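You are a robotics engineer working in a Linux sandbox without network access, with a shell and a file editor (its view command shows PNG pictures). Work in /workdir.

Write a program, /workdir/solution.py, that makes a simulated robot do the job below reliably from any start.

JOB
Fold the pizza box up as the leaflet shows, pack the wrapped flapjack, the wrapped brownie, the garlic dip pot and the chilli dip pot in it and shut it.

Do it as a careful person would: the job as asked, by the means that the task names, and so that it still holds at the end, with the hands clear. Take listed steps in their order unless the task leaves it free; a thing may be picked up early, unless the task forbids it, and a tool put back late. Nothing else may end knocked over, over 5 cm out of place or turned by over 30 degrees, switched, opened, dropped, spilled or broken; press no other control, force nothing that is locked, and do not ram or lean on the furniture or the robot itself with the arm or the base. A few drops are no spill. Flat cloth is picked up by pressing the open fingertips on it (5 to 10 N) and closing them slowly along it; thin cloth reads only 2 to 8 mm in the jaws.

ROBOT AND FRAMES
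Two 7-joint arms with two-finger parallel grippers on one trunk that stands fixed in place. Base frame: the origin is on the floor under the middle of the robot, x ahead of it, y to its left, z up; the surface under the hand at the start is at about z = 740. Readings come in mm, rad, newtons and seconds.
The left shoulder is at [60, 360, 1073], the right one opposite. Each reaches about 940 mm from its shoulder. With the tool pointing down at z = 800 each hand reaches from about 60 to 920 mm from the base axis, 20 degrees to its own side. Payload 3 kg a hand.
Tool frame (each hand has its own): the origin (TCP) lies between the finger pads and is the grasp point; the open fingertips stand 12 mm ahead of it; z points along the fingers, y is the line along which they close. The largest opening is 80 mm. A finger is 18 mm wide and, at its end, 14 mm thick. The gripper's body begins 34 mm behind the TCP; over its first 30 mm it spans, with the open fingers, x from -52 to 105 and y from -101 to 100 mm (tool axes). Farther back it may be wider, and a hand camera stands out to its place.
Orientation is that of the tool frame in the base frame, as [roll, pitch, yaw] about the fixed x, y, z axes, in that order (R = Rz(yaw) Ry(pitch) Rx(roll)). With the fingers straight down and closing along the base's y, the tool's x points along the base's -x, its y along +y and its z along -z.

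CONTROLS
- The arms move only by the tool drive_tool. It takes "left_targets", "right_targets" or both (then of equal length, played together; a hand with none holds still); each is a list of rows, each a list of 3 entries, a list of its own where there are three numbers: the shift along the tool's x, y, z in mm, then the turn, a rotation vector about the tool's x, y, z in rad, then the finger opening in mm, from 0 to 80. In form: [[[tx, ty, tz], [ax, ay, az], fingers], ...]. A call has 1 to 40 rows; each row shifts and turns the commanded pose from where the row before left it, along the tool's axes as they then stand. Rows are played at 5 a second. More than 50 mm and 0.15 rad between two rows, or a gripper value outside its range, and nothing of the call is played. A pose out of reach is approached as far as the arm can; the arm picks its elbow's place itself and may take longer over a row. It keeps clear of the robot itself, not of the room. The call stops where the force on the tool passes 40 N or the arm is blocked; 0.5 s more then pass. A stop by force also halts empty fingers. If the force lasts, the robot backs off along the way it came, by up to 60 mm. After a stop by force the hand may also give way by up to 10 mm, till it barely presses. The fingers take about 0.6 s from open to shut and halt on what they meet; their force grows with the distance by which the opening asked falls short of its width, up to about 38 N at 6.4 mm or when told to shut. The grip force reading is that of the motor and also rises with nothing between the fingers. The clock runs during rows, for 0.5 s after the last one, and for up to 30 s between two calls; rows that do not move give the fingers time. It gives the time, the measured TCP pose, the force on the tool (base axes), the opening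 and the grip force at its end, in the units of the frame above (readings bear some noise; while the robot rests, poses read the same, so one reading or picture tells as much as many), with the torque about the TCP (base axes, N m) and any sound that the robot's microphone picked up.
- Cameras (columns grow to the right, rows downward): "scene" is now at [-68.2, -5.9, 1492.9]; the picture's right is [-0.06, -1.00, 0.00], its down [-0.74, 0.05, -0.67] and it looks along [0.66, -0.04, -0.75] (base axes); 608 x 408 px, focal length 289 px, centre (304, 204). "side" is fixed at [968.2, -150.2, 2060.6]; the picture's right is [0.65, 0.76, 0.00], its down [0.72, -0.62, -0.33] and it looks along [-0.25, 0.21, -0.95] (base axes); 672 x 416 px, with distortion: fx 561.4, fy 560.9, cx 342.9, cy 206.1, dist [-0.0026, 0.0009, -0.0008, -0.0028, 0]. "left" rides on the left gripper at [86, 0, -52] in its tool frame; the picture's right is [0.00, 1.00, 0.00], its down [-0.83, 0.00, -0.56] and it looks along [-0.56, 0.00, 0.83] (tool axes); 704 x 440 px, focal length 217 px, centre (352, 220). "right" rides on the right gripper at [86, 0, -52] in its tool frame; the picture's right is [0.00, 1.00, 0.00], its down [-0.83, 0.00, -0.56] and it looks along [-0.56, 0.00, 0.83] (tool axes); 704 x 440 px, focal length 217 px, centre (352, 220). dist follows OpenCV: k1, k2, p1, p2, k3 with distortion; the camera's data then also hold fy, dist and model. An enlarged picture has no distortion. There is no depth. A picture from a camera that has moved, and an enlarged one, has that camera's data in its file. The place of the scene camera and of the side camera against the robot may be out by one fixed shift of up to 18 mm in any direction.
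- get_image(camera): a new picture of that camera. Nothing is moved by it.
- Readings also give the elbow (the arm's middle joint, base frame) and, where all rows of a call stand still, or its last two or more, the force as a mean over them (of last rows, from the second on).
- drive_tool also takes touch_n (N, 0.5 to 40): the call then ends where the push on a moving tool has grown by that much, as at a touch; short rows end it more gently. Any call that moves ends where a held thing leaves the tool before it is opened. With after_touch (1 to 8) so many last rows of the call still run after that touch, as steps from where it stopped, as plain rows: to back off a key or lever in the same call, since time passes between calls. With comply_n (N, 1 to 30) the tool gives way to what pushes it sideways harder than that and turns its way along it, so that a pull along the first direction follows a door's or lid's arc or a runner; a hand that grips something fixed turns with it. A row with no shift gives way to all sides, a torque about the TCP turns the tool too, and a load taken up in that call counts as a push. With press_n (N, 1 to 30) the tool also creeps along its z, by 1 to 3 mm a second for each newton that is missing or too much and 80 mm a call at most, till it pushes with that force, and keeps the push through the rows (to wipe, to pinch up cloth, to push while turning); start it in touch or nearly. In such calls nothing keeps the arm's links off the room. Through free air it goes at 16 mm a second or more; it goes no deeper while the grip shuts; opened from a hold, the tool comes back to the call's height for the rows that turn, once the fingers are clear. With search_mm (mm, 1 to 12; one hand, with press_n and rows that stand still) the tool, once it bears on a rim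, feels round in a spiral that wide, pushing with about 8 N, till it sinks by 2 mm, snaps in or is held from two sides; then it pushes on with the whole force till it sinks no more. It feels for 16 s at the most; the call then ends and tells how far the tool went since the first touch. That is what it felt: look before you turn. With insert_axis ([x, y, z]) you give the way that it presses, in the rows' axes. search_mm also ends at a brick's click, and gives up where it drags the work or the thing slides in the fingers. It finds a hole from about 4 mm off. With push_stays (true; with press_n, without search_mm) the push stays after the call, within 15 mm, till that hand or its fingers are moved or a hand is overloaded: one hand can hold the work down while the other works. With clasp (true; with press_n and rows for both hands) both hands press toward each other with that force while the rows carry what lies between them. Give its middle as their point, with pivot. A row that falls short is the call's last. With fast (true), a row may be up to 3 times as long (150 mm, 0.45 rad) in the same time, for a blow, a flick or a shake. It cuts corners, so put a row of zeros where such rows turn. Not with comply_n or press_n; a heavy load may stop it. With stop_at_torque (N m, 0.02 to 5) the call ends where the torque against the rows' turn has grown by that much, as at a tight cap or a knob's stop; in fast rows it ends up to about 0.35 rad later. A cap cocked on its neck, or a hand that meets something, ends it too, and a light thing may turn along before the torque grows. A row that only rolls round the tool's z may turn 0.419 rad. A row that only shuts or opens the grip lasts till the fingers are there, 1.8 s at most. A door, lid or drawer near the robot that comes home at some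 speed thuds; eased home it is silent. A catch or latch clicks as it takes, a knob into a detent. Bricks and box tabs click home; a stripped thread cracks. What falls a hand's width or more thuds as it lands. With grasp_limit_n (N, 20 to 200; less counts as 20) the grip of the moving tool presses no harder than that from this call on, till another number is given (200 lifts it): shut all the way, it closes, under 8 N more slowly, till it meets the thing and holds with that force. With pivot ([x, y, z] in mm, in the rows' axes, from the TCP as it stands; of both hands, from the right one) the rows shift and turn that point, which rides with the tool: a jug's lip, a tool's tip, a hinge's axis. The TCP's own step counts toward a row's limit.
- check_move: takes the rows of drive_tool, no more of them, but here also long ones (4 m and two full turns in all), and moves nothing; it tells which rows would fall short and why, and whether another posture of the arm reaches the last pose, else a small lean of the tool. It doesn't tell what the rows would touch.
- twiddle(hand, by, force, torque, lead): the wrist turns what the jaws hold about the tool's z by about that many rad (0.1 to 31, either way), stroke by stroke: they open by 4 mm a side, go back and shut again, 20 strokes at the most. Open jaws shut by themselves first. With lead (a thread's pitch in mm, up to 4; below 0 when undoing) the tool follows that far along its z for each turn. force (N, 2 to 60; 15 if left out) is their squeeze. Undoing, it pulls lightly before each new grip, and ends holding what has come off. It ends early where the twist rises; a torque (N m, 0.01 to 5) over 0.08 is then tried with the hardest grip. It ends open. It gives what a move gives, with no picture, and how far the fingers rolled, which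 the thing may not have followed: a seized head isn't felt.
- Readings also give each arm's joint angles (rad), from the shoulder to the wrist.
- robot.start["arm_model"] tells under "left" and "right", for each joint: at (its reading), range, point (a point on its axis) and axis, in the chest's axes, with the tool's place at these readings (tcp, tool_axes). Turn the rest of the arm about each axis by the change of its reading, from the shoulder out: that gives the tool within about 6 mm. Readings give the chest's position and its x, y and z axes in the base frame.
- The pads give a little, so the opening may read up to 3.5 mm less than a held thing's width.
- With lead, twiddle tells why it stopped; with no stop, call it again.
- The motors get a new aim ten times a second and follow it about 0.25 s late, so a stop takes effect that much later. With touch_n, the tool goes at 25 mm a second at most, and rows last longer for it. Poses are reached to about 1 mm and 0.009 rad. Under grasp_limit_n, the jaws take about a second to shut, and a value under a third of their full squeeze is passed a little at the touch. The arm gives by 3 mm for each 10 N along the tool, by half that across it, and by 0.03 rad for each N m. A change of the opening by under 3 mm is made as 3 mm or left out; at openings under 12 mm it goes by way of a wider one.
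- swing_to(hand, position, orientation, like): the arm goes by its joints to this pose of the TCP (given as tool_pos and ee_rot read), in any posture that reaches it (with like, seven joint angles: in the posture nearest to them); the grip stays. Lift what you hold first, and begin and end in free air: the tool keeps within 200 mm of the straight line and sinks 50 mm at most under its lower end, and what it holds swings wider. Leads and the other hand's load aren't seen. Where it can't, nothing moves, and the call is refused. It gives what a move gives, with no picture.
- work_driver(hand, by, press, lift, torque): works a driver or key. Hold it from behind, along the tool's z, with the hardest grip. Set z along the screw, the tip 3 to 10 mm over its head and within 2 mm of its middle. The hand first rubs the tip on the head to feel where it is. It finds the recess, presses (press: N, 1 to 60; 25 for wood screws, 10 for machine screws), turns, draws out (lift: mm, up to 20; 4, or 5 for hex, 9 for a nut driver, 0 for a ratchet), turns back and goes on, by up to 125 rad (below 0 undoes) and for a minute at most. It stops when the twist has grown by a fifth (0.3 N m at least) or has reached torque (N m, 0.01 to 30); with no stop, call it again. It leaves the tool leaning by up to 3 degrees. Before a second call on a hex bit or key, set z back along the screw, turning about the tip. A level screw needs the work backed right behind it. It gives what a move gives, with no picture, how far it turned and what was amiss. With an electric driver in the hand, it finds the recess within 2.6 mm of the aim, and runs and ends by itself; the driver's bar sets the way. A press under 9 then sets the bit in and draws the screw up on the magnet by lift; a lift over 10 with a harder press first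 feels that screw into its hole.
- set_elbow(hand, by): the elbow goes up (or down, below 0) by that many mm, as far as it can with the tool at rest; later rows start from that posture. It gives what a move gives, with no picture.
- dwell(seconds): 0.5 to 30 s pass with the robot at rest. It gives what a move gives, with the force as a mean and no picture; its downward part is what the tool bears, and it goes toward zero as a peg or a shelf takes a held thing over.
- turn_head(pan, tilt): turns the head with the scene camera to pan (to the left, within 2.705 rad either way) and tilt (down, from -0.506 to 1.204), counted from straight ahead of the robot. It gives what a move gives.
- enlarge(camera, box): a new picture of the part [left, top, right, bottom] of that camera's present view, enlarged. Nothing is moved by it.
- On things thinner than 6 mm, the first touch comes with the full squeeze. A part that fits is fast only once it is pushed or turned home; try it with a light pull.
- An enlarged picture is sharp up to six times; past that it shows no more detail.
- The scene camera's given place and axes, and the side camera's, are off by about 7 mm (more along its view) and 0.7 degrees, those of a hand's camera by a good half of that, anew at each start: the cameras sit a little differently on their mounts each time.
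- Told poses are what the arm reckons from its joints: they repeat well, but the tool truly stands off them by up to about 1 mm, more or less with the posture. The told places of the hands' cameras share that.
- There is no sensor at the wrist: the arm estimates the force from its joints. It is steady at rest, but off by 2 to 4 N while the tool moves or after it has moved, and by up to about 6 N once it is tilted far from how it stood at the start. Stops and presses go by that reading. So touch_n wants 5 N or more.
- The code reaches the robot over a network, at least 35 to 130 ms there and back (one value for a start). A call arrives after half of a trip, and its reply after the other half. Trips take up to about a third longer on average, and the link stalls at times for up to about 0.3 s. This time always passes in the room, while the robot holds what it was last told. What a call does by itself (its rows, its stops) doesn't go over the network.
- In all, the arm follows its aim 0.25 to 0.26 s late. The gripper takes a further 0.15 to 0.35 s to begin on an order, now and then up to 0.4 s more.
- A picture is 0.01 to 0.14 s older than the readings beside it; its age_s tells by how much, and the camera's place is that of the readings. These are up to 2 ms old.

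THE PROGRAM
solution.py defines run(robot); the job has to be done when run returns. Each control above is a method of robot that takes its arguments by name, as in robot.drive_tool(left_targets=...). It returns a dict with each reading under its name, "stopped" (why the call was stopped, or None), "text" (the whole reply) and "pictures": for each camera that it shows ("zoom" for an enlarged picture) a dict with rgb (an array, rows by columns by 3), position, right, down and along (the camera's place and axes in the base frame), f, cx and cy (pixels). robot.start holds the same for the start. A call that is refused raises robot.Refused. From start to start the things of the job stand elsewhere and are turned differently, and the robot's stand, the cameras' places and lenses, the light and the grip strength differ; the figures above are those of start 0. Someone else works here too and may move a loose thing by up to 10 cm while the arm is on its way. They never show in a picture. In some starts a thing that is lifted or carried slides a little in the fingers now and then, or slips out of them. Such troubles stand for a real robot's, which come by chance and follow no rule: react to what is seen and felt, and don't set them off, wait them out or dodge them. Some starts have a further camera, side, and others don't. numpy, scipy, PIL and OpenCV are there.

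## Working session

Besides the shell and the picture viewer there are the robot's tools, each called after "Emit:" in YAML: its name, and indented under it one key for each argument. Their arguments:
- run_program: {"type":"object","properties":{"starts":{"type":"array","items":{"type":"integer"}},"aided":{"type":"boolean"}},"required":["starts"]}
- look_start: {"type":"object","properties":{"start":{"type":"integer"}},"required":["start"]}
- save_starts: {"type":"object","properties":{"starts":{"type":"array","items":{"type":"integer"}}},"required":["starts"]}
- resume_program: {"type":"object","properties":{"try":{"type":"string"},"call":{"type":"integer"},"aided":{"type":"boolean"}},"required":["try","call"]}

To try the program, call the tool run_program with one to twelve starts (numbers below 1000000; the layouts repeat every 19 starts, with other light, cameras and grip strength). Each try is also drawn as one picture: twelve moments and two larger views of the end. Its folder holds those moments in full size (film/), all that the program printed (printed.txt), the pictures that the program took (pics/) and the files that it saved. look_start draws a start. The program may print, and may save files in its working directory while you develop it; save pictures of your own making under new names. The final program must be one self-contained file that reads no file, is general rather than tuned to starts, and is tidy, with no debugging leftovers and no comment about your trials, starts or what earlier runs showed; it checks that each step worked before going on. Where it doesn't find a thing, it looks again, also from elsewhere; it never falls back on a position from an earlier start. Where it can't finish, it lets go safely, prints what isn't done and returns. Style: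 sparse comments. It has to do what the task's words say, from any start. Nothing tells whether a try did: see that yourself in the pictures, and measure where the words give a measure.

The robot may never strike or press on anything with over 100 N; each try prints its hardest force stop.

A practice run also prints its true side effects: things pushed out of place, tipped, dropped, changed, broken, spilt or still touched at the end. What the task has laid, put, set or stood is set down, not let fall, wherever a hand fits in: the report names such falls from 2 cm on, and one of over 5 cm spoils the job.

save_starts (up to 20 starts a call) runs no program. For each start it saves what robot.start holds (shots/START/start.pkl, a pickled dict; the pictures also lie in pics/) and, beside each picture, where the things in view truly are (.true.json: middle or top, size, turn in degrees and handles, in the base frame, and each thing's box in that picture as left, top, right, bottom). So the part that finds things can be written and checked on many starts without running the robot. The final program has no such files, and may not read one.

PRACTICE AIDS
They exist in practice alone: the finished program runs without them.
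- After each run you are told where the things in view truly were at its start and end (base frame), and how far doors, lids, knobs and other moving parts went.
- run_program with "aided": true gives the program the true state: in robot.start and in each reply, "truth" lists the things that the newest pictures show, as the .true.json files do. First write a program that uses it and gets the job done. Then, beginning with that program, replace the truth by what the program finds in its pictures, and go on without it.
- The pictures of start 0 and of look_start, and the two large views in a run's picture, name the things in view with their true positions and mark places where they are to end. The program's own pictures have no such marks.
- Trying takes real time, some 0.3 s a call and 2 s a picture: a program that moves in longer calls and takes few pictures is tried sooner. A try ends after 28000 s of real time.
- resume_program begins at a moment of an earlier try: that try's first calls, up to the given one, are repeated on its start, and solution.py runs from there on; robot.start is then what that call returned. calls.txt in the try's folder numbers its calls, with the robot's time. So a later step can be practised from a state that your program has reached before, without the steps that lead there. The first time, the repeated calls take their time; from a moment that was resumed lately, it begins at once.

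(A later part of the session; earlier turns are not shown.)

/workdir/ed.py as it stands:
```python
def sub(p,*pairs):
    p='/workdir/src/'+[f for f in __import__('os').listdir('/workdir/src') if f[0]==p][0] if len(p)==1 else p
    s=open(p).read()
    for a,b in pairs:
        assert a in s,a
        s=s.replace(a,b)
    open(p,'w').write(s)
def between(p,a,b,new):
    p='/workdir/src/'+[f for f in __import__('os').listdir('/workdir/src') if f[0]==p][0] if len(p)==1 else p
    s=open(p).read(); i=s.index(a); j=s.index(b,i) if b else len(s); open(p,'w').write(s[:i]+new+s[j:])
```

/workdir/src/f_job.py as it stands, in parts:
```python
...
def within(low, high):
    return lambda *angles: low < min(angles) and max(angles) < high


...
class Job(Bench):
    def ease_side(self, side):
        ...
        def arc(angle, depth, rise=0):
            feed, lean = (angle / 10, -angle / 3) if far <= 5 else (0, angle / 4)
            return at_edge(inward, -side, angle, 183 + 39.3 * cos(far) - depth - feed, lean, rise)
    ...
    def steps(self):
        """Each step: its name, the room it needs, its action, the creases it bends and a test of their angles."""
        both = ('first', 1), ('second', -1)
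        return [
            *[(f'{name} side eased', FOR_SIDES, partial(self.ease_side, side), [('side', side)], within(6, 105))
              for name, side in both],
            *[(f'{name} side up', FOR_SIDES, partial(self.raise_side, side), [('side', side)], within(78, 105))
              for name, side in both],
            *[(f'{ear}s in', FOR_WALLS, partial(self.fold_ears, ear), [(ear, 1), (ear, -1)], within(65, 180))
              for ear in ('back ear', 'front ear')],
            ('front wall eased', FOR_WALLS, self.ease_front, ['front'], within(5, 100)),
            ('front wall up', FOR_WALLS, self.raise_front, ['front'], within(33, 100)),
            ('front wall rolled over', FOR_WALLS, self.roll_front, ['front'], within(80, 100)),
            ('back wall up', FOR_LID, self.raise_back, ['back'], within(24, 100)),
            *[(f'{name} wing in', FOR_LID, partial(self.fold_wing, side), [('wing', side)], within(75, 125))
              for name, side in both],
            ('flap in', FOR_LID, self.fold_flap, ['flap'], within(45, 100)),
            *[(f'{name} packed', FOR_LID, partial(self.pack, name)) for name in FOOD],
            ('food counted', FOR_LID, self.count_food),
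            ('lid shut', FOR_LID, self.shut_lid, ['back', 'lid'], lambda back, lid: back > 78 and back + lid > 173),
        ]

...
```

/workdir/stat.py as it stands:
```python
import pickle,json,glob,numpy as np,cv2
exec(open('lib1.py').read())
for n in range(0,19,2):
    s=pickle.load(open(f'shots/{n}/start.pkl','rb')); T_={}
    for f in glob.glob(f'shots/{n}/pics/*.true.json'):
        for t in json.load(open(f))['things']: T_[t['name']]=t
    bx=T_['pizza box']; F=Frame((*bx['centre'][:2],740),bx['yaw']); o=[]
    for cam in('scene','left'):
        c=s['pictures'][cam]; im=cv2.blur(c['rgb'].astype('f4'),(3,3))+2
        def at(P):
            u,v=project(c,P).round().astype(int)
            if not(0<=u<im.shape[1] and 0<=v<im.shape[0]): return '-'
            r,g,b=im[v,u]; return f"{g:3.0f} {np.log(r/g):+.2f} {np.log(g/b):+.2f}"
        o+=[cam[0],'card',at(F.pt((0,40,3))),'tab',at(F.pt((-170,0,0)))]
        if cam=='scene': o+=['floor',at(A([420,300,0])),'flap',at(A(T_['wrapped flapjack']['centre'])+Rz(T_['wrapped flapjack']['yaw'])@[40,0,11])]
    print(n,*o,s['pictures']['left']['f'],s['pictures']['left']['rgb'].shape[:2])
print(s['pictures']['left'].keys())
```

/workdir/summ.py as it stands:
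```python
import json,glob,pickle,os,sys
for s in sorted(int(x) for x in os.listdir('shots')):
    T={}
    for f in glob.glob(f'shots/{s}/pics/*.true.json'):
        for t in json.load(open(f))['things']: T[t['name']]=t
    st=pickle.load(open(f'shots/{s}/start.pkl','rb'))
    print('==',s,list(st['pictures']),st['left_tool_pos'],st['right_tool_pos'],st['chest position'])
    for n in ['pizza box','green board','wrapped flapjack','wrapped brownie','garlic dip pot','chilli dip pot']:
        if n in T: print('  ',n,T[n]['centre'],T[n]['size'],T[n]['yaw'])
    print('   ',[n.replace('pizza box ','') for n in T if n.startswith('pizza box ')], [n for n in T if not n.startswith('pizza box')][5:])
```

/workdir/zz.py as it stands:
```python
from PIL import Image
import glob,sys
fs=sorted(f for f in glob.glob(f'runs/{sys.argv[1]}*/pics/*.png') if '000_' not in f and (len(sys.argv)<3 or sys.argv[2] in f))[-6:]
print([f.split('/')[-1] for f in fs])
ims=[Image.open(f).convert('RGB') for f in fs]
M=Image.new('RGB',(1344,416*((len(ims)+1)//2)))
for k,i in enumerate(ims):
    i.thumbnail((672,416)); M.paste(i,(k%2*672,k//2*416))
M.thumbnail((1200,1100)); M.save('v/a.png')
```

```bash
cd /workdir && cat src/e_bench.py src/b_model.py
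```

```text
class Bench:
    """Keeps track of the box and the food, and brings the box to where the hands can work on it."""

    def __init__(self, robot):
        self.robot, self.arms, self.table = robot, Arms(robot), Table()
        self.errors = {camera: np.zeros(6) for camera in ('scene', *HANDS)}
        self.whites, self.food = {}, {}
        self.box = Box((550, 150, 0), {})

    def angle(self, crease):
        return self.box.fold.get(crease, 0)

    def expect(self, angles):
        self.box = self.box.bent(angles)

    def view(self, camera, part=None):
        reply = self.robot.get_image(camera=camera) if part is None else self.robot.enlarge(camera=camera, box=part)
        view = View(camera, reply['pictures'][camera if part is None else 'zoom'],
                    self.arms.pose(camera)[1] if camera in HANDS else np.eye(3),
                    self.errors[camera], self.whites.get(camera), robot_solids(self.arms, camera))
        self.whites[camera] = view.white
        return view

    def clear_height(self):
        return max(75, max(solid[:, 2].max() for solid in self.box.solids()) - TABLE + 35)

    def overhead(self, x, y, turn=90):
        """Poses high over this point from which both hand cameras see the table."""
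        return {'left': ROOM((x, y + 140, 250), down(180 - turn)), 'right': ROOM((x, y - 140, 250), down(180 + turn))}

    def parked(self, hand):
        y = self.box.origin[1]
        return ROOM((430, y + 380, 250), down(150)) if hand == 'left' else ROOM((430, y - 400, 230), down(270))

    def calibrate(self):
        """Finds the flat blank and, from it, how the cameras sit on their mounts. Returns the views."""
        self.robot.turn_head(pan=.15, tilt=.85)
        for shift in (0, 50, -50):
            views = []
            for x, turn in ((480, 0), (600, 175), (540, 90)):
                self.arms.travel(self.overhead(x, 140 + shift, turn), 200)
                views += [self.view(hand) for hand in HANDS]
            self.scene = self.view('scene')
            self.errors = {camera: np.zeros(6) for camera in self.errors}
            box, _ = fit([self.scene], search(self.scene, self.box, range(-180, 180, 4)))
            self.box, _ = fit(views + [self.scene], box, errors=self.errors, reaches=(45, 30, 20, 12, 6, 4, 3))
            if min(agreement([view], self.box) for view in views) > .7:
                return views + [self.scene]
        raise Lost('the flat box')

    def measure(self, views, box, creases):
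        """Fits the box to the views; if that is poor, starts again from other angles at the creases."""
        best = box, 0
        for guess in [box] + [box.bent({crease: angle}) for crease in creases for angle in (90, 0, 45)]:
            guess, _ = fit(views, guess)
            for crease in creases:
                guess = scan(views, guess, crease, range(-60 if 'ear' in crease[0] else 0, 131, 4))
            guess, doubt = fit(views, guess, list(guess.fold), reaches=(10, 6, 4, 3))
            best = max(best, (guess, agreement(views, guess) * (doubt < 2)), key=lambda found: found[1])
            if best[1] > .9:
                break
        return best

    def posts(self, shift):
        """A point beside the box, from which its creases show end on, and one over it."""
        x, y = self.box.origin[0], np.clip(self.box.origin[1], 40, 260) + shift
        beside = (min(x + 190, 630), min(y + 80, 270)) if self.angle('back') > 20 else (max(x - 170, 410), y)
        return [beside, (np.clip(x, 500, 570), y)]

    def survey(self, *creases):
        """Finds the box and measures these creases."""
        for shift, least in ((0, .82), (0, .82), (60, .76), (-60, .7)):
            views = []
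            for post in self.posts(shift)[not creases:]:
                self.arms.travel(self.overhead(*post), self.clear_height())
                for hand in HANDS:
                    self.arms.untwist(hand)
                views += [self.view(hand) for hand in HANDS]
            self.scene = self.view('scene')
            found = self.measure(views, self.box, creases)
            if found[1] < .88:
                box = search(self.scene, self.box, self.box.yaw + np.arange(-60, 61, 4))
                found = max(self.measure(views, fit(views + [self.scene], box)[0], creases), found, key=lambda f: f[1])
            self.box = found[0]
            if found[1] > least:
                return self.table.update(self.scene, self.box, self.food.values())
        raise Lost('the box')

    def glance(self, hands):
        """Checks, from where the hands are, that the box has not been moved."""
        views = [self.view(hand) for hand in hands]
        box, _ = fit(views, self.box, list(self.box.fold), leeway=(4, 4, 1.5), reaches=(10, 6, 4, 3))
        if agreement(views, box) < .65 or norm((box.place - self.box.place) * (1, 1, 2)) > 8:
            raise Trouble('the box is not where it was')

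    def approach(self, goals):
        """Brings hands over their goals, looks once more and lowers them. An idle hand is parked."""
        idle = {hand: self.parked(hand) for hand in HANDS if hand not in goals}
        self.arms.travel({**idle, **goals}, self.clear_height(), land=False)
        self.glance(goals)
        self.arms.go({hand: [goal] + STILL for hand, goal in goals.items()}, step=20, touch_n=15)

    def pinch(self, hand, goal, least=1.5, most=16):
        self.arms.go({hand: [(*goal[:2], 0)] + STILL * 2})
        if not least < self.arms.opening(hand) < most:
            raise Trouble('the card is not in the jaws')

    def let_go(self):
        """Opens the jaws, wide for springy card and a little for food, and draws both hands back."""
        arms = self.arms
        wider = {hand: np.interp(arms.opening(hand), (1, 1.5, 30, 36), (0, 70, 70, 61)) for hand in HANDS}
        with suppress(Trouble):
            arms.go({hand: [(None, None, max(wider[hand], arms.grip[hand]))] + STILL * 3 for hand in HANDS},
                    grasp_limit_n=200)
        back = {hand: [(p - 50 * rotation[:, 2], None, None)] for hand, (p, rotation) in arms.aim.items()}
        try:
            arms.go(back, step=15)
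        except Trouble:
            for hand in HANDS:
                with suppress(Trouble):
                    arms.go({hand: back[hand]}, step=15)

    def settle(self, needs):
        """Moves the box, if it has to, to a place that suits the work."""
        for _ in range(6):
            goal = self.table.better_place(needs, self.box)
            if goal is None:
                return
            try:
                (self.carry if self.angle(('side', 1)) > 70 else self.slide)(goal)
            except Trouble as trouble:
                print(f'moving the box: {trouble}')
                self.let_go()
            self.survey()

    def lead(self, hands, route):
        """Takes the box along the route with the hands that are on it."""
        arms = self.arms
        held = {hand: (self.box.local(arms.aim[hand][0]), self.box.axes.T @ arms.aim[hand][1]) for hand in hands}
        ways = {hand: [Frame.flat(*place)(*held[hand], at=(0, 0, 0)) for place in route] for hand in hands}
        try:
            arms.go({hand: way[1:] for hand, way in ways.items()}, step=10 if len(hands) > 1 else 25)
        finally:
            off = sum(norm([waypoint[0] - arms.pose(hand)[0] for waypoint in ways[hand]], axis=1) for hand in hands)
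            self.box = self.box.at(route[off.argmin()])

    def slide(self, goal):
        """Slides the flat blank under a fingertip of each hand."""
        turn = wrap(goal[2] - self.box.yaw)
        route = self.table.route(self.box, goal)[:int(12 * min(1, 85 / max(abs(turn), 1))) + 1]
        self.approach({hand: self.box(*pose, 0) for hand, pose in self.table.press_points(route).items()})
        self.arms.press(HANDS, 11)
        self.lead(HANDS, route)

    def carry(self, goal):
        """Slides the box by a wall."""
        tip, rotation = ((0, -93.1, 16), down(180)) if self.angle('front') > 80 else ((92.5, 0, 16), down(90))
        self.approach({'left': self.box(tip, rotation, 36)})
        self.pinch('left', self.box(tip, rotation))
        self.lead(['left'], self.table.route(self.box, goal, [('left', tip, rotation)]))
        self.arms.go({'left': [(None, None, 36)] + STILL})

    def uncover(self, cover, home):
        """Draws off the cloth that lies on these points of the blank's rim. Returns whether there was any.

        A fingertip in a slot holds the blank. It first drags both back from `home`, so that the
        pull leaves the cloth near its old place.
        """
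        arms, points = self.arms, self.box.local(cover)[:, :2]
        slot = vec(np.copysign(49.5, points[:, 0].mean()), -91.5)
        far = norm(points - slot, axis=1)
        way = np.average(points - slot, 0, (far.max() + 1 - far) ** 2)
        line = self.box.sub(*slot, np.degrees(np.arctan2(way[1], way[0])))
        outward = line.axes[:, 0]
        back, side = np.clip(30 - (home - self.box.origin) @ outward, 0, 60), np.copysign(1, outward[1])
        puller, holder = HANDS if side > 0 else HANDS[::-1]

        def pinching(x, z=15, opening=0):
            return line((norm(way) - back + x, 0, z), down(0, 20, 180), opening)

        def hooking(x, z=0):
            return arms.aim[holder][0] + line.axes @ (x, 0, z), None, None
        self.approach({holder: line((0, 0, 7), down(90 * side, 20, 180), 0, (0, -14 * side, 12)),
                       puller: pinching(0, 100, 80)})
        arms.press([holder], 11)
        arms.go({holder: [hooking(-back)] + STILL}, step=3)
        self.box = self.box.at(self.box.place - back * outward)
        arms.go({puller: [pinching(0, 11, 80)] + STILL}, step=15, touch_n=15)
        arms.go({puller: [pinching(0, 11)] + STILL * 2})
        held, slack = arms.opening(puller) > 1, arms.force(puller)
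        for x in range(6, 97, 6) if held else ():
            sink = 1.5 * (arms.force(holder)[2] < 6)
            arms.go({puller: [pinching(x)] + STILL * 2, holder: [hooking(0, -sink)]}, step=3)
            pull = (slack - arms.force(puller)) @ outward
            if pull > 24 or pull < 5 and x > np.ptp(far) + 20:
                break
        arms.go({puller: [(None, None, 60)] + STILL * 2})
        arms.go({holder: [hooking(3, 6), hooking(3, 35)], puller: arms.up(puller, 35)}, step=4)
        return held

    def find_food(self, name):
        """Looks for it with the head, then from above with the right hand."""
        corners = self.scene.pixels(block((250, 850), (-420, 380), (TABLE, TABLE)))
        part = np.clip([*corners.min(0), *corners.max(0)], 0, self.scene.size[::-1] * 2).tolist()
        for post in (None, (480, -120), (600, -220), (480, -300), (400, -20), (520, 100)):
            if post:
                self.arms.travel({'left': self.parked('left'), 'right': ROOM((*post, 270), down(180))}, 240)
            view = self.view('right') if post else self.view('scene', part)
            item, score = match_food(view, FOOD[name], Frame.flat(550, -20, 0, TABLE + BOARD), 400, 2.5,
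                                     range(-90, 90, 15))
            if score > .75:
                self.food[name] = item
                return item
        raise Lost('the ' + name)

    def see_food(self, name, guess, heading):
        """Its place near the guess as the right hand sees it, or None. Glare may hide it from one side."""
        food = FOOD[name]
        for aside in (0, 60, -60):
            post = Frame.flat(*guess.origin[:2], heading)((0, aside, 85), down(0), food.size[1] + 14)
            self.arms.travel({'left': self.parked('left'), 'right': post}, 85, land=False)
            view = self.view('right')
            item, _ = match_food(view, food, guess, 30, 1.5, range(-30, 31, 5))
            floor = CARD if self.in_box(item) else BOARD if on_board(view, food, item) else 0
            sight = item.point((0, 0, food.height)) - view.eye.origin
            under = item.origin + sight * (TABLE + floor - item.origin[2]) / sight[2]
            item, score = match_food(view, food, Frame(under, item.axes), 3, .5, range(-4, 5))
            if score > .78:
                return item

    def in_box(self, item):
        return np.abs(self.box.local(item.origin)[:2]).max() < 85


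def mirrored(x, y):
    """A symmetrical outline from its right half."""
    return list(zip(x, y)) + [(-a, b) for a, b in zip(x, y)][::-1]


def prism(outline, low, high):
    return np.array([(x, y, z) for z in (low, high) for x, y in outline], float)


def block(xs, ys, zs):
    return prism([(x, y) for x in xs for y in ys], *zs)


def border(outline, gap):
    """Points along a convex outline, each with the direction that leads out of it."""
    corners, found = vec(*outline), []
    for a, b in zip(corners, np.roll(corners, -1, 0)):
        length = norm(b - a)
        out = vec(b[1] - a[1], a[0] - b[0]) / length
        out *= np.sign(out @ (a - corners.mean(0)))
        count = int(length / gap)
        found += [(*(a + (b - a) * (i + .5) / count), *out) for i in range(count)]
    return np.array(found)


# name: parent, a point of the crease, the heading from the crease onto the panel, the flat outline
PANELS = {
    'base': (None, None, None, mirrored((91.5, 91.5), (-96.5, 96.5))),
    'front': ('base', (0, -96.5), -90, mirrored((93, 93), (-135.6, -96.5))),
    'top': ('front', (0, -135.6), -90, mirrored((90, 90), (-142.4, -135.6))),
    'inner': ('top', (0, -142.4), -90, mirrored((86.5, 89.5), (-180, -142.4))),
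    'back': ('base', (0, 96.5), 90, mirrored((92, 92), (96.5, 135.6))),
    'lid': ('back', (0, 135.6), 90, mirrored((88, 88), (135.6, 318.3))),
    'flap': ('lid', (0, 318.3), 90, mirrored((82.7, 71.3), (318.3, 349))),
}
for _side, _heading in ((1, 0), (-1, 180)):
    for _name, _parent, _crease, _toward, _outline in (
            ('side', 'base', (91.5, 0), _heading, ((91.5, -93.3), (130.8, -93.3), (130.8, 93.3), (91.5, 93.3))),
            ('front ear', ('side', _side), (0, -93.3), -90,
             ((94, -93.3), (128.7, -93.3), (128.7, -125), (119, -143.5), (94, -143.5))),
            ('back ear', ('side', _side), (0, 93.3), 90,
             ((94, 93.3), (128.7, 93.3), (128.7, 121), (119, 139.5), (94, 139.5))),
            ('wing', 'lid', (86.5, 0), _heading,
             ((86.5, 140), (99, 146), (110, 158), (118.5, 175), (118.5, 300), (86.5, 312)))):
        PANELS[_name, _side] = (_parent, (_side * _crease[0], _crease[1]), _toward,
                                [(_side * x, y) for x, y in _outline])
CARD = 2.8
SLABS = {name: prism(panel[3], 0, CARD) for name, panel in PANELS.items()}
BORDERS = {name: border(panel[3], 5) for name, panel in PANELS.items()}


class Box(Frame):
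    """The place of the box and the angle of each of its creases."""

    def __init__(self, place, fold):
        super().__init__((*place[:2], TABLE), rot_z(place[2]))
        self.fold, self.panels = fold, {}
        for name, (parent, crease, heading, _) in PANELS.items():
            self.panels[name] = self if parent is None else self.panels[parent].hinged(
                vec(*crease, CARD / 2), rot_z(heading) @ rot_y(-fold.get(name, 0)) @ rot_z(-heading))

    def at(self, place):
        return Box(place, self.fold)

    def bent(self, angles):
        return Box(self.place, {**self.fold, **angles})

    def solids(self):
        return [frame.point(SLABS[name]) for name, frame in self.panels.items()]
```

```bash
cd /workdir && cat src/c_sight.py
```

```text
SHOULDER = {'left': vec(60, 360, 1073), 'right': vec(60, -360, 1073)}
BALL = np.array([rot_z(a) @ (cos(b), 0, sin(b)) for a in range(0, 360, 45) for b in (-65, -22, 22, 65)])
CELL = 4
GRID = np.dstack(np.meshgrid(np.arange(100, 1000, CELL), np.arange(-500, 900, CELL), [TABLE], indexing='ij'))


def grown(mask, by):
    return cv2.dilate(np.uint8(mask), cv2.getStructuringElement(cv2.MORPH_ELLIPSE, (2 * by + 1,) * 2)) > 0


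def robot_solids(arms, camera):
    """Rough shapes of the hands and arms, to tell what they hide from a camera."""
    solids = []
    for hand in HANDS:
        tool, half = Frame(*arms.pose(hand)), arms.opening(hand) / 2
        parts = [block((-12, 12), (s * (half - 2), s * (half + 28)), (-36, 14)) for s in (1, -1)]
        parts += [block((-30, 30), (-105, 105), (-107, -33)), block((-55, 50), (-50, 50), (-270, -38))]
        if hand != camera:
            parts.append(block((30, 115), (-22, 22), (-95, -38)))
        joints = tool.point((0, 0, -240)), vec(*arms.reading[hand + '_elbow']), SHOULDER[hand]
        links = [np.vstack([joint + 85 * BALL for joint in joints[i:i + 2]]) for i in (0, 1)]
        solids += [tool.point(part) for part in parts] + links * (hand != camera)
    return solids


def commonest_grey(colours):
    hues = np.diff(np.log(colours))
    counts, a, b = np.histogram2d(*hues.T, 31, [(-.16, .16), (-.24, .24)])
    i, j = np.unravel_index(cv2.GaussianBlur(counts, (0, 0), 1.5).argmax(), counts.shape)
    return np.median(colours[np.abs(hues - (a[i], b[j])).max(1) < .06], 0)


class View:
    """A picture, balanced so that the table is grey, and the place of its camera."""

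    def __init__(self, camera, picture, mount, error, white, hiding):
        self.camera, self.mount, self.size = camera, mount, picture['rgb'].shape[:2]
        self.told = Frame(picture['position'], np.column_stack([picture[k] for k in ('right', 'down', 'along')]))
        self.f, self.middle = picture['f'], vec(picture['cx'], picture['cy']) - .5
        self.correct(error)
        self.clear = np.float32(~self.mask(hiding))
        rgb = cv2.GaussianBlur(np.float32(picture['rgb']) + 1, (0, 0), .7)
        spots = self.pixels(GRID[60:180, 75:275].reshape(-1, 3))
        table = self.read(rgb, spots)[self.read(self.clear, spots) > .9]
        self.white = commonest_grey(table) if white is None else white
        grey = (table / self.white)[np.abs(np.diff(np.log(table / self.white))).max(1) < .06]
        self.rgb = rgb / np.float32(self.white * (np.median(grey) if len(grey) > 300 else 1))
        red, green, blue = cv2.split(self.rgb)
        self.hue = np.dstack([np.log(red / green), np.log(green / blue)])
        self.warmth = (red - blue) * ((.5 - self.hue[..., 0]) / .15).clip(0, 1)
        self.card = np.float32((np.abs(self.hue - (.18, .3)) < (.12, .17)).all(2) & (green > .2))

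    def correct(self, error):
        """The error is a shift and a turn in the axes of the camera's mount."""
        self.eye = Frame(self.told.origin + self.mount @ error[:3],
                         turned(self.mount @ np.radians(error[3:])) @ self.told.axes)

    def pixels(self, points):
        p = self.eye.local(points)
        return self.middle + self.f * p[..., :2] / np.maximum(p[..., 2:], 1)

    def read(self, image, pixels):
        """The image's values at these pixels; zero outside it."""
        spots = np.float32(pixels.reshape(-1, pixels.shape[-2], 2).clip(-9, 9999))
        values = cv2.remap(np.float32(image), spots, None, cv2.INTER_LINEAR)
        return values.reshape(pixels.shape[:-1] + image.shape[2:])

    def from_above(self, image, points=GRID):
        return self.read(image, self.pixels(points))

    def mask(self, solids, near=8):
        image = np.zeros(self.size, np.uint8)
        for p in map(self.eye.local, solids):
            a, b = p[p[:, 2] > near, None], p[p[:, 2] <= near]
            if len(a):
                cuts = a + (b - a) * (a[..., 2:] - near) / (a[..., 2:] - b[:, 2:])
                p = np.vstack([a[:, 0], cuts.reshape(-1, 3)])
                hull = cv2.convexHull(np.int32((self.middle + self.f * p[:, :2] / p[:, 2:]) * 8))
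                cv2.fillConvexPoly(image, hull, 1, shift=3)
        return image > 0

    def evidence(self):
        return (2 * self.card - 1) * self.clear


def edge_points(box, eye, shift=(0, 0)):
    """The border points of all panels, on the face that the eye sees, shifted outward and along."""
    points = []
    for name, frame in box.panels.items():
        flat, out = BORDERS[name][:, :2], BORDERS[name][:, 2:]
        flat = flat + shift[0] * out + shift[1] * out[:, ::-1] * (1, -1)
        points.append(frame.point(np.c_[flat, np.full(len(flat), CARD * (frame.local(eye)[2] > 0))]))
    return np.vstack(points)


class Edges:
    """Where a view shows the outline of the box, within `reach` mm of where it is expected."""

    def __init__(self, view, box, reach):
        points, outward, onward = [edge_points(box, view.eye.origin, s) for s in ((0, 0), (1, 0), (0, 1))]
        spots, scale = view.pixels(points), view.eye.local(points)[:, 2].clip(1) / view.f
        normal = (view.pixels(onward) - spots)[:, ::-1] * (1, -1)
        normal /= norm(normal, axis=1, keepdims=True) + 1e-9
        breadth = ((view.pixels(outward) - spots) * normal).sum(1)
        normal *= np.sign(breadth)[:, None]
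        body = view.mask(box.solids())
        line = spots[:, None] + normal[:, None] * np.c_[[-4, 0, 4, 6]]
        self.use = ((view.read(view.clear, line).min(1) > .9) & (view.read(body, line[:, 2:]).max(1) < .1)
                    & (np.abs(breadth) * scale > .15) & (scale * view.f > 30))
        self.view, self.normal, self.scale = view, normal[self.use], scale[self.use]
        self.found, self.seen = spots[self.use], np.zeros(self.use.sum(), bool)
        if self.use.any():
            self.search(np.clip(reach / self.scale, 2, 40))

    def search(self, reach):
        steps = np.arange(-int(reach.max()) - 4, int(reach.max()) + 5)
        line = self.found[:, None] + self.normal[:, None] * steps[:, None]
        warmth, card, clear = [self.view.read(image, line) for image in
                               (self.view.warmth, self.view.card, self.view.clear)]
        fall = warmth[:, :-2] - warmth[:, 2:]
        off = np.abs(steps[3:-3]) / reach[:, None]
        merit = (fall[:, 2:-2] * (1 - .4 * off) * (off <= 1) * (card[:, :-6] > .5) * (card[:, 6:] < .5)
                 * (clear[:, 6:] > .9))
        rows, best = np.arange(len(line)), merit.argmax(1)
        weights = fall[rows[:, None], best[:, None] + np.arange(1, 4)].clip(1e-6)
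        self.found = self.found + self.normal * (steps[best + 3] + weights @ (-1, 0, 1) / weights.sum(1))[:, None]
        self.seen = merit[rows, best] > .04

    def misses(self, box):
        spots = self.view.pixels(edge_points(box, self.view.eye.origin)[self.use])
        return (((spots - self.found) * self.normal).sum(1) * self.scale)[self.seen]


def agreement(views, box):
    """The share of the expected outline that the views show in its place."""
    edges = [Edges(view, box, 5) for view in views]
    return sum((np.abs(e.misses(box)) < np.maximum(2.8, e.scale[e.seen])).sum() for e in edges) / max(
        30, sum(len(e.seen) for e in edges))


def fit(views, box, creases=(), errors=None, leeway=(40, 40, 15), reaches=(16, 10, 6, 4, 3)):
    """Fits the place of the box, the given creases and, if given, the cameras' errors to the views.

    Returns the box and how uncertain its place is.
    """
    cameras = list(errors or ())
    start = np.hstack([box.place, [box.fold.get(name, 0) for name in creases], *[errors[c] for c in cameras]])
    leeway = np.hstack([leeway, [8] * len(creases),
                        *[np.repeat((15, 1) if camera == 'scene' else (4, .5), 3) for camera in cameras]])

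    def build(values):
        for i, camera in enumerate(cameras):
            errors[camera] = values[3 + len(creases):][6 * i:6 * i + 6]
        for view in views if cameras else ():
            view.correct(errors[view.camera])
        return Box(values[:3], {**box.fold, **dict(zip(creases, values[3:]))})

    def misses(values):
        guess = build(values)
        return np.hstack([e.misses(guess) for e in edges])

    values = start
    for reach in reaches:
        guess = build(values)
        edges = [Edges(view, guess, reach) for view in views]
        miss = misses(values)
        slope = np.column_stack([misses(values + nudge) - miss for nudge in np.eye(len(values)) * .02]) / .02
        step = np.zeros(len(values))
        for softness in (reach, reach / 2, reach / 4, reach / 4):
            weight = .25 / (1 + ((miss + slope @ step) / softness) ** 2)
            stiffness = slope.T * weight @ slope + np.diag(leeway ** -2.)
            step = -np.linalg.solve(stiffness, slope.T * weight @ miss + (values - start) / leeway ** 2)
        values = values + step
    return build(values), np.sqrt(np.diag(np.linalg.inv(stiffness))[:3] @ (1, 1, 2.3 ** 2))


def scan(views, box, crease, angles):
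    """The box with the angle at this crease that explains the views best; a tie keeps the expected one."""
    evidence = [view.evidence() for view in views]

    def merit(angle):
        solids = box.bent({crease: angle}).solids()
        shown = sum(e[view.mask(solids)].sum() for view, e in zip(views, evidence))
        return shown - 2 * abs(angle - box.fold.get(crease, 0))
    return box.bent({crease: max(angles, key=merit)})


def search(view, box, yaws):
    """The place on the table where the outline of the box matches a wide view best."""
    half = 100
    shown = cv2.copyMakeBorder(view.from_above(view.evidence()), *[half] * 4, cv2.BORDER_CONSTANT)
    around = GRID[:2 * half + 1, :2 * half + 1] - GRID[half, half] + box.origin
    best = -np.inf
    for yaw in yaws:
        body = view.from_above(view.mask(box.at((*box.origin[:2], yaw)).solids()), around) > .5
        match = cv2.matchTemplate(shown, np.float32(1.6 * body - .6 * grown(body, 4)), cv2.TM_CCORR)
        if match.max() > best:
            best, place = match.max(), (*GRID.reshape(-1, 3)[match.argmax(), :2], yaw)
    return box.at(place)


def covered(views, box):
    """The points of the flat blank that most views show as hidden under something."""
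    votes = sum(view.from_above(view.evidence() * view.mask(box.solids())) for view in views)
    return GRID[grown(~grown(votes > -.9, 1), 1)]


class Food(NamedTuple):
    size: tuple
    height: float
    label: tuple
    colour: tuple
    spot: tuple

    @property
    def round(self):
        return self.size[0] == self.size[1]

    def depth(self, size, x, y):
        return size[0] / 2 - np.hypot(x, y) if self.round else np.minimum(size[0] / 2 - abs(x), size[1] / 2 - abs(y))


# top face, height, white label, colour against the table, place in the box
FOOD = {
    'wrapped flapjack': Food((100, 42), 22, (45, 19), (1.26, 1.01, .66), (-39, -24, 90)),
    'wrapped brownie': Food((75, 46), 26, (45, 19), (.64, .51, .44), (39, 42, 90)),
    'garlic dip pot': Food((53, 53), 30, (53, 53), (1.53, 1.5, 1.46), (-36, 57, 80)),
    'chilli dip pot': Food((53, 53), 30, (41, 41), (1.2, .49, .42), (33, -33, 54)),
}
BOARD = 10


def match_food(view, food, guess, span, cell, turns):
    """The frame under the food within `span` of the guess, and how well the view matches it, up to 1."""
    half, steps = (np.add(food.size, 16) / 2 / cell).astype(int), int(span / cell)
    x, y = np.meshgrid(*[np.arange(-n, n + 1) * cell for n in half], indexing='ij')
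    label, top = food.depth(food.label, x, y), food.depth(food.size, x, y)
    pattern = np.float32(np.clip(label / max(cell, 1.5) + .5, 0, 1) - .2 * ((abs(x) < 17) & (abs(y) < 4)))
    band, window = np.float32((top > 1) & (top < 5)), np.float32(label > -6)
    x, y = np.meshgrid(*[np.arange(-n, n + 1) * cell for n in half + steps], indexing='ij')
    points, best = np.dstack([x, y, np.full(x.shape, food.height)]), (guess, 0)
    for turn in (0,) if food.round else turns:
        frame = guess.sub(0, 0, turn)
        rgb = view.from_above(view.rgb, frame.point(points)) + 1e-3
        off = np.log(cv2.GaussianBlur(rgb, (0, 0), 1.2 / cell) / food.colour)
        tint = np.diff(off) / (.12 + .45 * abs(np.diff(np.log(food.colour))))
        alike = np.float32(np.exp(-(tint ** 4).sum(2) - (off[..., 0] / (.4 if food.label == food.size else .6)) ** 4))
        shape = cv2.matchTemplate(rgb[..., 2], pattern, cv2.TM_CCOEFF_NORMED, mask=window)
        body = cv2.matchTemplate(alike, band / band.sum(), cv2.TM_CCORR)
        score = np.nan_to_num(shape, posinf=0, neginf=0).clip(0, 1) * (body / .6).clip(0, 1)
        if score.max() > best[1]:
            shift = (np.unravel_index(score.argmax(), score.shape) - vec(steps)) * cell
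            best = frame.sub(*shift), score.max()
    return best


def on_board(view, food, item):
    """Whether the green of the board shows round the food."""
    x, y = np.mgrid[-70:71:3, -70:71:3]
    hue = view.from_above(view.hue, item.point(np.dstack([x, y, 0 * x])))
    return (hue[abs(food.depth(food.size, x, y) + 7.5) < 4.5, 0] < -.25).mean() > .25
```

```bash
cd /workdir && python3 - <<'E'
from ed import *
sub('f',("""        both = ('first', 1), ('second', -1)
""","""        both = ('right', 1), ('left', -1)
"""),
("""[('side', side)], within(6, 105))
              for name, side in both],""","""[('side', side)], within(6, 105))
              for name, side in both[::-1]],"""))
E
grep -n "first side\|second side" fake2.py over.py F2 S R stat.py summ.py zz.py 2>/dev/null; ./build; time ./F2 3
```

```text
F2:2:(for n in 0 1 2 3 4 5 6 7 8 9; do python3 fake2.py $n | awk -v k=${1:-3} '/^!!/{if(c++<k)print;next}{print}'; done > /tmp/a.txt & for n in 10 11 12 13 14 15 16 17 18; do python3 fake2.py $n | awk -v k=${1:-3} '/^!!/{if(c++<k)print;next}{print}'; done > /tmp/b.txt; wait; cat /tmp/a.txt /tmp/b.txt | sed -E 's/<carry_out:[0-9]*//; s/first side up|back ears in|back wall up|hh,ha,aa,table//g; s/ +/ /g; s/\.([] ])/\1/g')
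!! call 15 ease_side:982 l: err 0 j2 0.88 [98 59 2 33]
!! call 16 ease_side:984 l: err 0 j2 0.92 [106 65 6 33]
0: [676 190 -6] left side eased [597 190 77] m21 [560 190 -5] m34 [470 90 0] m26 | time 602 calls 290 low [26 25 2 22] issues 2 j6 0.09@118 -0.32@136 swings 4 j5 1.3@283 0.9@278
!! call 14 ease_side:982 l: err 0 j2 1.01 [98 44 -8 32]
!! call 15 ease_side:984 l: err 0 j4 1.03 [106 53 -5 32]
1: [602 187 29] left side eased [550 250 90] m20 [540 230 -5] m19 [440 110 5] m36 | time 609 calls 292 low [26 22 -8 22] issues 2 j6 -0.03@119 -0.34@142 swings 6 j5 1.5@284 1.3@290
2: [675 82 3] left side eased [630 80 85] m36 [640 120 -5] m34 [510 40 5] m36 | time 608 calls 291 low [26 31 20 22] issues 0 j6 0.02@119 -0.47@141 swings 5 j5 1.4@283 1.4@136
!! call 14 ease_side:982 l: err 0 j2 0.95 [98 56 5 32]
3: [633 116 46] left side eased [570 140 90] m37 [550 120 -10] m36 [490 60 5] m37 | time 609 calls 292 low [26 28 5 22] issues 1 j6 0.01@121 -0.27@143 swings 6 j5 1.5@285 1.2@288
!! call 21 ease_side:982 l: err 0 j2 1.01 [98 57 4 32]
4: [596 150 -9] left side eased [560 250 85] m22 [570 210 0] m32 [440 110 5] m36 | time 613 calls 296 low [26 27 4 22] issues 1 j6 -0.02@125 -0.34@147 swings 5 j5 1.5@289 1.1@294
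!! call 14 ease_side:982 l: err 0 j2 0.93 [ 97 42 -15 32]
!! call 15 ease_side:984 l: err 0 j2 0.96 [105 49 -11 32]
5: [626 213 34] left side eased [570 220 85] m32 [530 230 -10] m25 [420 150 0] m21 | time 601 calls 290 low [ 26 22 -15 22] issues 2 j6 0.06@119 -0.38@136 swings 4 j5 1.4@283 0.6@11
!! call 14 ease_side:982 l: err 0 j2 0.94 [99 60 6 33]
6: [646 158 83] left side eased [590 190 85] m37 [540 190 -10] m22 [430 120 0] m37 | time 598 calls 289 low [26 22 6 22] issues 1 j6 0.05@117 -0.31@135 swings 3 j5 1.4@282 0.9@277
7: [605 203 90] left side eased [560 210 90] m31 [530 180 -10] m22 [440 110 5] m36 | time 603 calls 290 low [26 22 6 22] issues 0 j6 -0.03@118 -0.34@140 swings 4 j5 1.5@282 1.4@287
!! call 14 ease_side:982 l: err 0 j2 0.94 [ 98 44 -14 32]
!! call 15 ease_side:984 l: err 0 j2 0.97 [106 51 -10 32]
!! call 32 l: err 0 j2 0.91 [67 12 7 31]
8: [590 200 71] left side eased [570 240 75] m21 [540 220 -10] m31 [440 110 5] m36 | time 594 calls 289 low [ 26 12 -14 22] issues 4 j6 -0.02@117 -0.34@140 swings 3 j5 1.6@282 1.1@288
!! call 14 ease_side:982 l: err 0 j2 0.91 [ 99 41 -19 32]
!! call 15 ease_side:984 l: err 0 j2 0.94 [107 46 -14 32]
9: [658 279 1] left side eased [560 280 80] m11 [520 320 -10] m30 [400 190 5] m-2 | time 604 calls 291 low [ 26 25 -19 22] issues 2 j6 0.0@118 -0.34@136 swings 5 j5 1.5@284 0.5@17
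!! call 15 ease_side:982 l: err 0 j2 0.91 [97 59 3 32]
10: [668 189 -5] left side eased [587 184 78] m42 [590 170 0] m36 [480 70 5] m37 | time 605 calls 290 low [26 32 3 22] issues 1 j6 0.02@119 -0.26@141 swings 4 j5 1.5@283 1.1@288
11: [623 152 -11] left side eased [560 160 90] m31 [530 130 -10] m24 [470 80 5] m37 | time 620 calls 297 low [26 25 20 22] issues 0 j6 -0.01@125 -0.25@147 swings 6 j5 1.4@289 1.5@292
!! call 14 ease_side:982 l: err 0 j2 0.92 [ 98 39 -19 33]
!! call 15 ease_side:984 l: err 0 j2 0.95 [106 45 -15 33]
12: [573 243 15] left side eased [560 250 85] m20 [570 220 0] m28 [440 110 5] m36 | time 607 calls 292 low [ 26 26 -19 22] issues 2 j6 -0.02@120 -0.34@142 swings 6 j5 1.5@284 1.3@289
!! call 14 ease_side:982 l: err 0 j2 1.02 [99 47 -6 31]
!! call 15 ease_side:984 l: err 0 j4 1.03 [107 55 -3 31]
13: [570 191 60] left side eased [550 250 90] m20 [540 220 -10] m28 [400 140 0] m40 | time 603 calls 291 low [26 22 -6 22] issues 2 j6 0.02@118 -0.18@136 swings 5 j5 1.5@284 0.9@279
14: [621 213 128] left side eased [580 200 85] m39 [580 170 -5] m35 [480 70 5] m37 | time 603 calls 289 low [26 28 8 22] issues 0 j6 0.02@118 -0.26@140 swings 3 j5 1.5@282 0.8@288
15: [622 104 6] left side eased [580 150 95] m36 [580 110 10] m31 [510 40 5] m36 | time 621 calls 298 low [26 33 17 22] issues 0 j6 -0.02@67 -0.39@148 swings 7 j5 1.4@294 1.4@284
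16: [574 161 8] left side eased [560 210 90] m31 [550 180 -5] m24 [460 90 5] m37 | time 607 calls 290 low [26 26 18 22] issues 0 j6 -0.01@119 -0.35@136 swings 4 j5 1.4@283 0.9@278
!! call 14 ease_side:982 l: err 0 j2 0.91 [100 58 2 31]
17: [631 217 125] left side eased [590 200 80] m41 [570 210 -5] m42 [450 100 5] m37 | time 594 calls 288 low [26 24 2 22] issues 1 j6 -0.02@117 -0.34@134 swings 2 j5 1.5@281 1.2@286
18: [593 166 28] left side eased [570 170 100] m21 [540 150 -10] m26 [470 80 5] m37 | time 613 calls 292 low [26 24 6 22] issues 0 j6 -0.01@120 -0.25@142 swings 6 j5 1.4@284 1.3@290
real	1m55.846s
user	3m24.781s
sys	0m14.214s
```

```bash
cd /workdir && sed -i 's|(angle / 10, -angle / 3) if far|(angle / 10, -angle / 8) if far|' src/f_job.py && ./build && ./F2 3 | cut -c1-130 | grep -E '^!!|^[0-9]' | sed -E 's/left side eased//' | cut -c1-110
```

```text
0: [676 190 -6]  [597 190 77] m21 [560 190 -5] m34 [470 90 0] m26 | time 605 calls 291 low [26 27 19 22] issue
1: [602 187 29]  [550 250 90] m20 [540 230 -5] m19 [440 110 5] m36 | time 609 calls 292 low [26 22 10 22] issu
2: [675 82 3]  [630 80 85] m36 [640 120 -5] m34 [510 40 5] m36 | time 608 calls 291 low [26 31 20 22] issues 0
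3: [633 116 46]  [570 140 90] m37 [550 120 -10] m36 [490 60 5] m37 | time 609 calls 292 low [26 28 24 22] issu
4: [596 150 -9]  [560 250 85] m22 [570 210 0] m32 [440 110 5] m36 | time 613 calls 296 low [26 27 19 22] issue
5: [626 213 34]  [570 220 85] m32 [530 230 -10] m25 [420 150 0] m21 | time 601 calls 290 low [26 22 9 22] issu
6: [646 158 83]  [590 190 85] m37 [540 190 -10] m22 [430 120 0] m37 | time 598 calls 289 low [26 22 11 22] iss
7: [605 203 90]  [560 210 90] m31 [530 180 -10] m22 [440 110 5] m36 | time 603 calls 290 low [26 22 21 22] iss
!! call 32 l: err 0 j2 0.91 [67 13 8 31]
!! call 33 raise_side:1005 l: err 0 j2 0.92 [29 14 8 31]
8: [590 200 71]  [570 240 75] m21 [540 220 -10] m31 [440 110 5] m36 | time 594 calls 289 low [26 13 8 22] issu
9: [658 279 1]  [560 280 80] m11 [520 320 -10] m30 [400 190 5] m-2 | time 604 calls 291 low [26 25 8 22] issue
10: [668 189 -5]  [587 184 78] m42 [590 170 0] m36 [480 70 5] m37 | time 605 calls 290 low [26 29 19 22] issue
11: [623 152 -11]  [560 160 90] m31 [530 130 -10] m24 [470 80 5] m37 | time 620 calls 297 low [26 25 20 22] is
!! call 14 ease_side:982 l: err 0 j2 0.92 [107 41 6 33]
12: [573 243 15]  [560 250 85] m20 [570 220 0] m28 [440 110 5] m36 | time 607 calls 292 low [26 26 6 22] issue
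13: [570 191 60]  [550 250 90] m20 [540 220 -10] m28 [400 140 0] m40 | time 603 calls 291 low [26 22 10 22] is
14: [621 213 128]  [580 200 85] m39 [580 170 -5] m35 [480 70 5] m37 | time 603 calls 289 low [26 28 21 22] iss
15: [622 104 6]  [580 150 95] m36 [580 110 10] m31 [510 40 5] m36 | time 621 calls 298 low [26 33 17 22] issue
16: [574 161 8]  [560 210 90] m31 [550 180 -5] m24 [460 90 5] m37 | time 610 calls 291 low [26 24 16 22] issue
17: [631 217 125]  [590 200 80] m41 [570 210 -5] m42 [450 100 5] m37 | time 594 calls 288 low [26 24 14 22] is
18: [593 166 28]  [570 170 100] m21 [540 150 -10] m26 [470 80 5] m37 | time 613 calls 292 low [26 24 17 22] is
```

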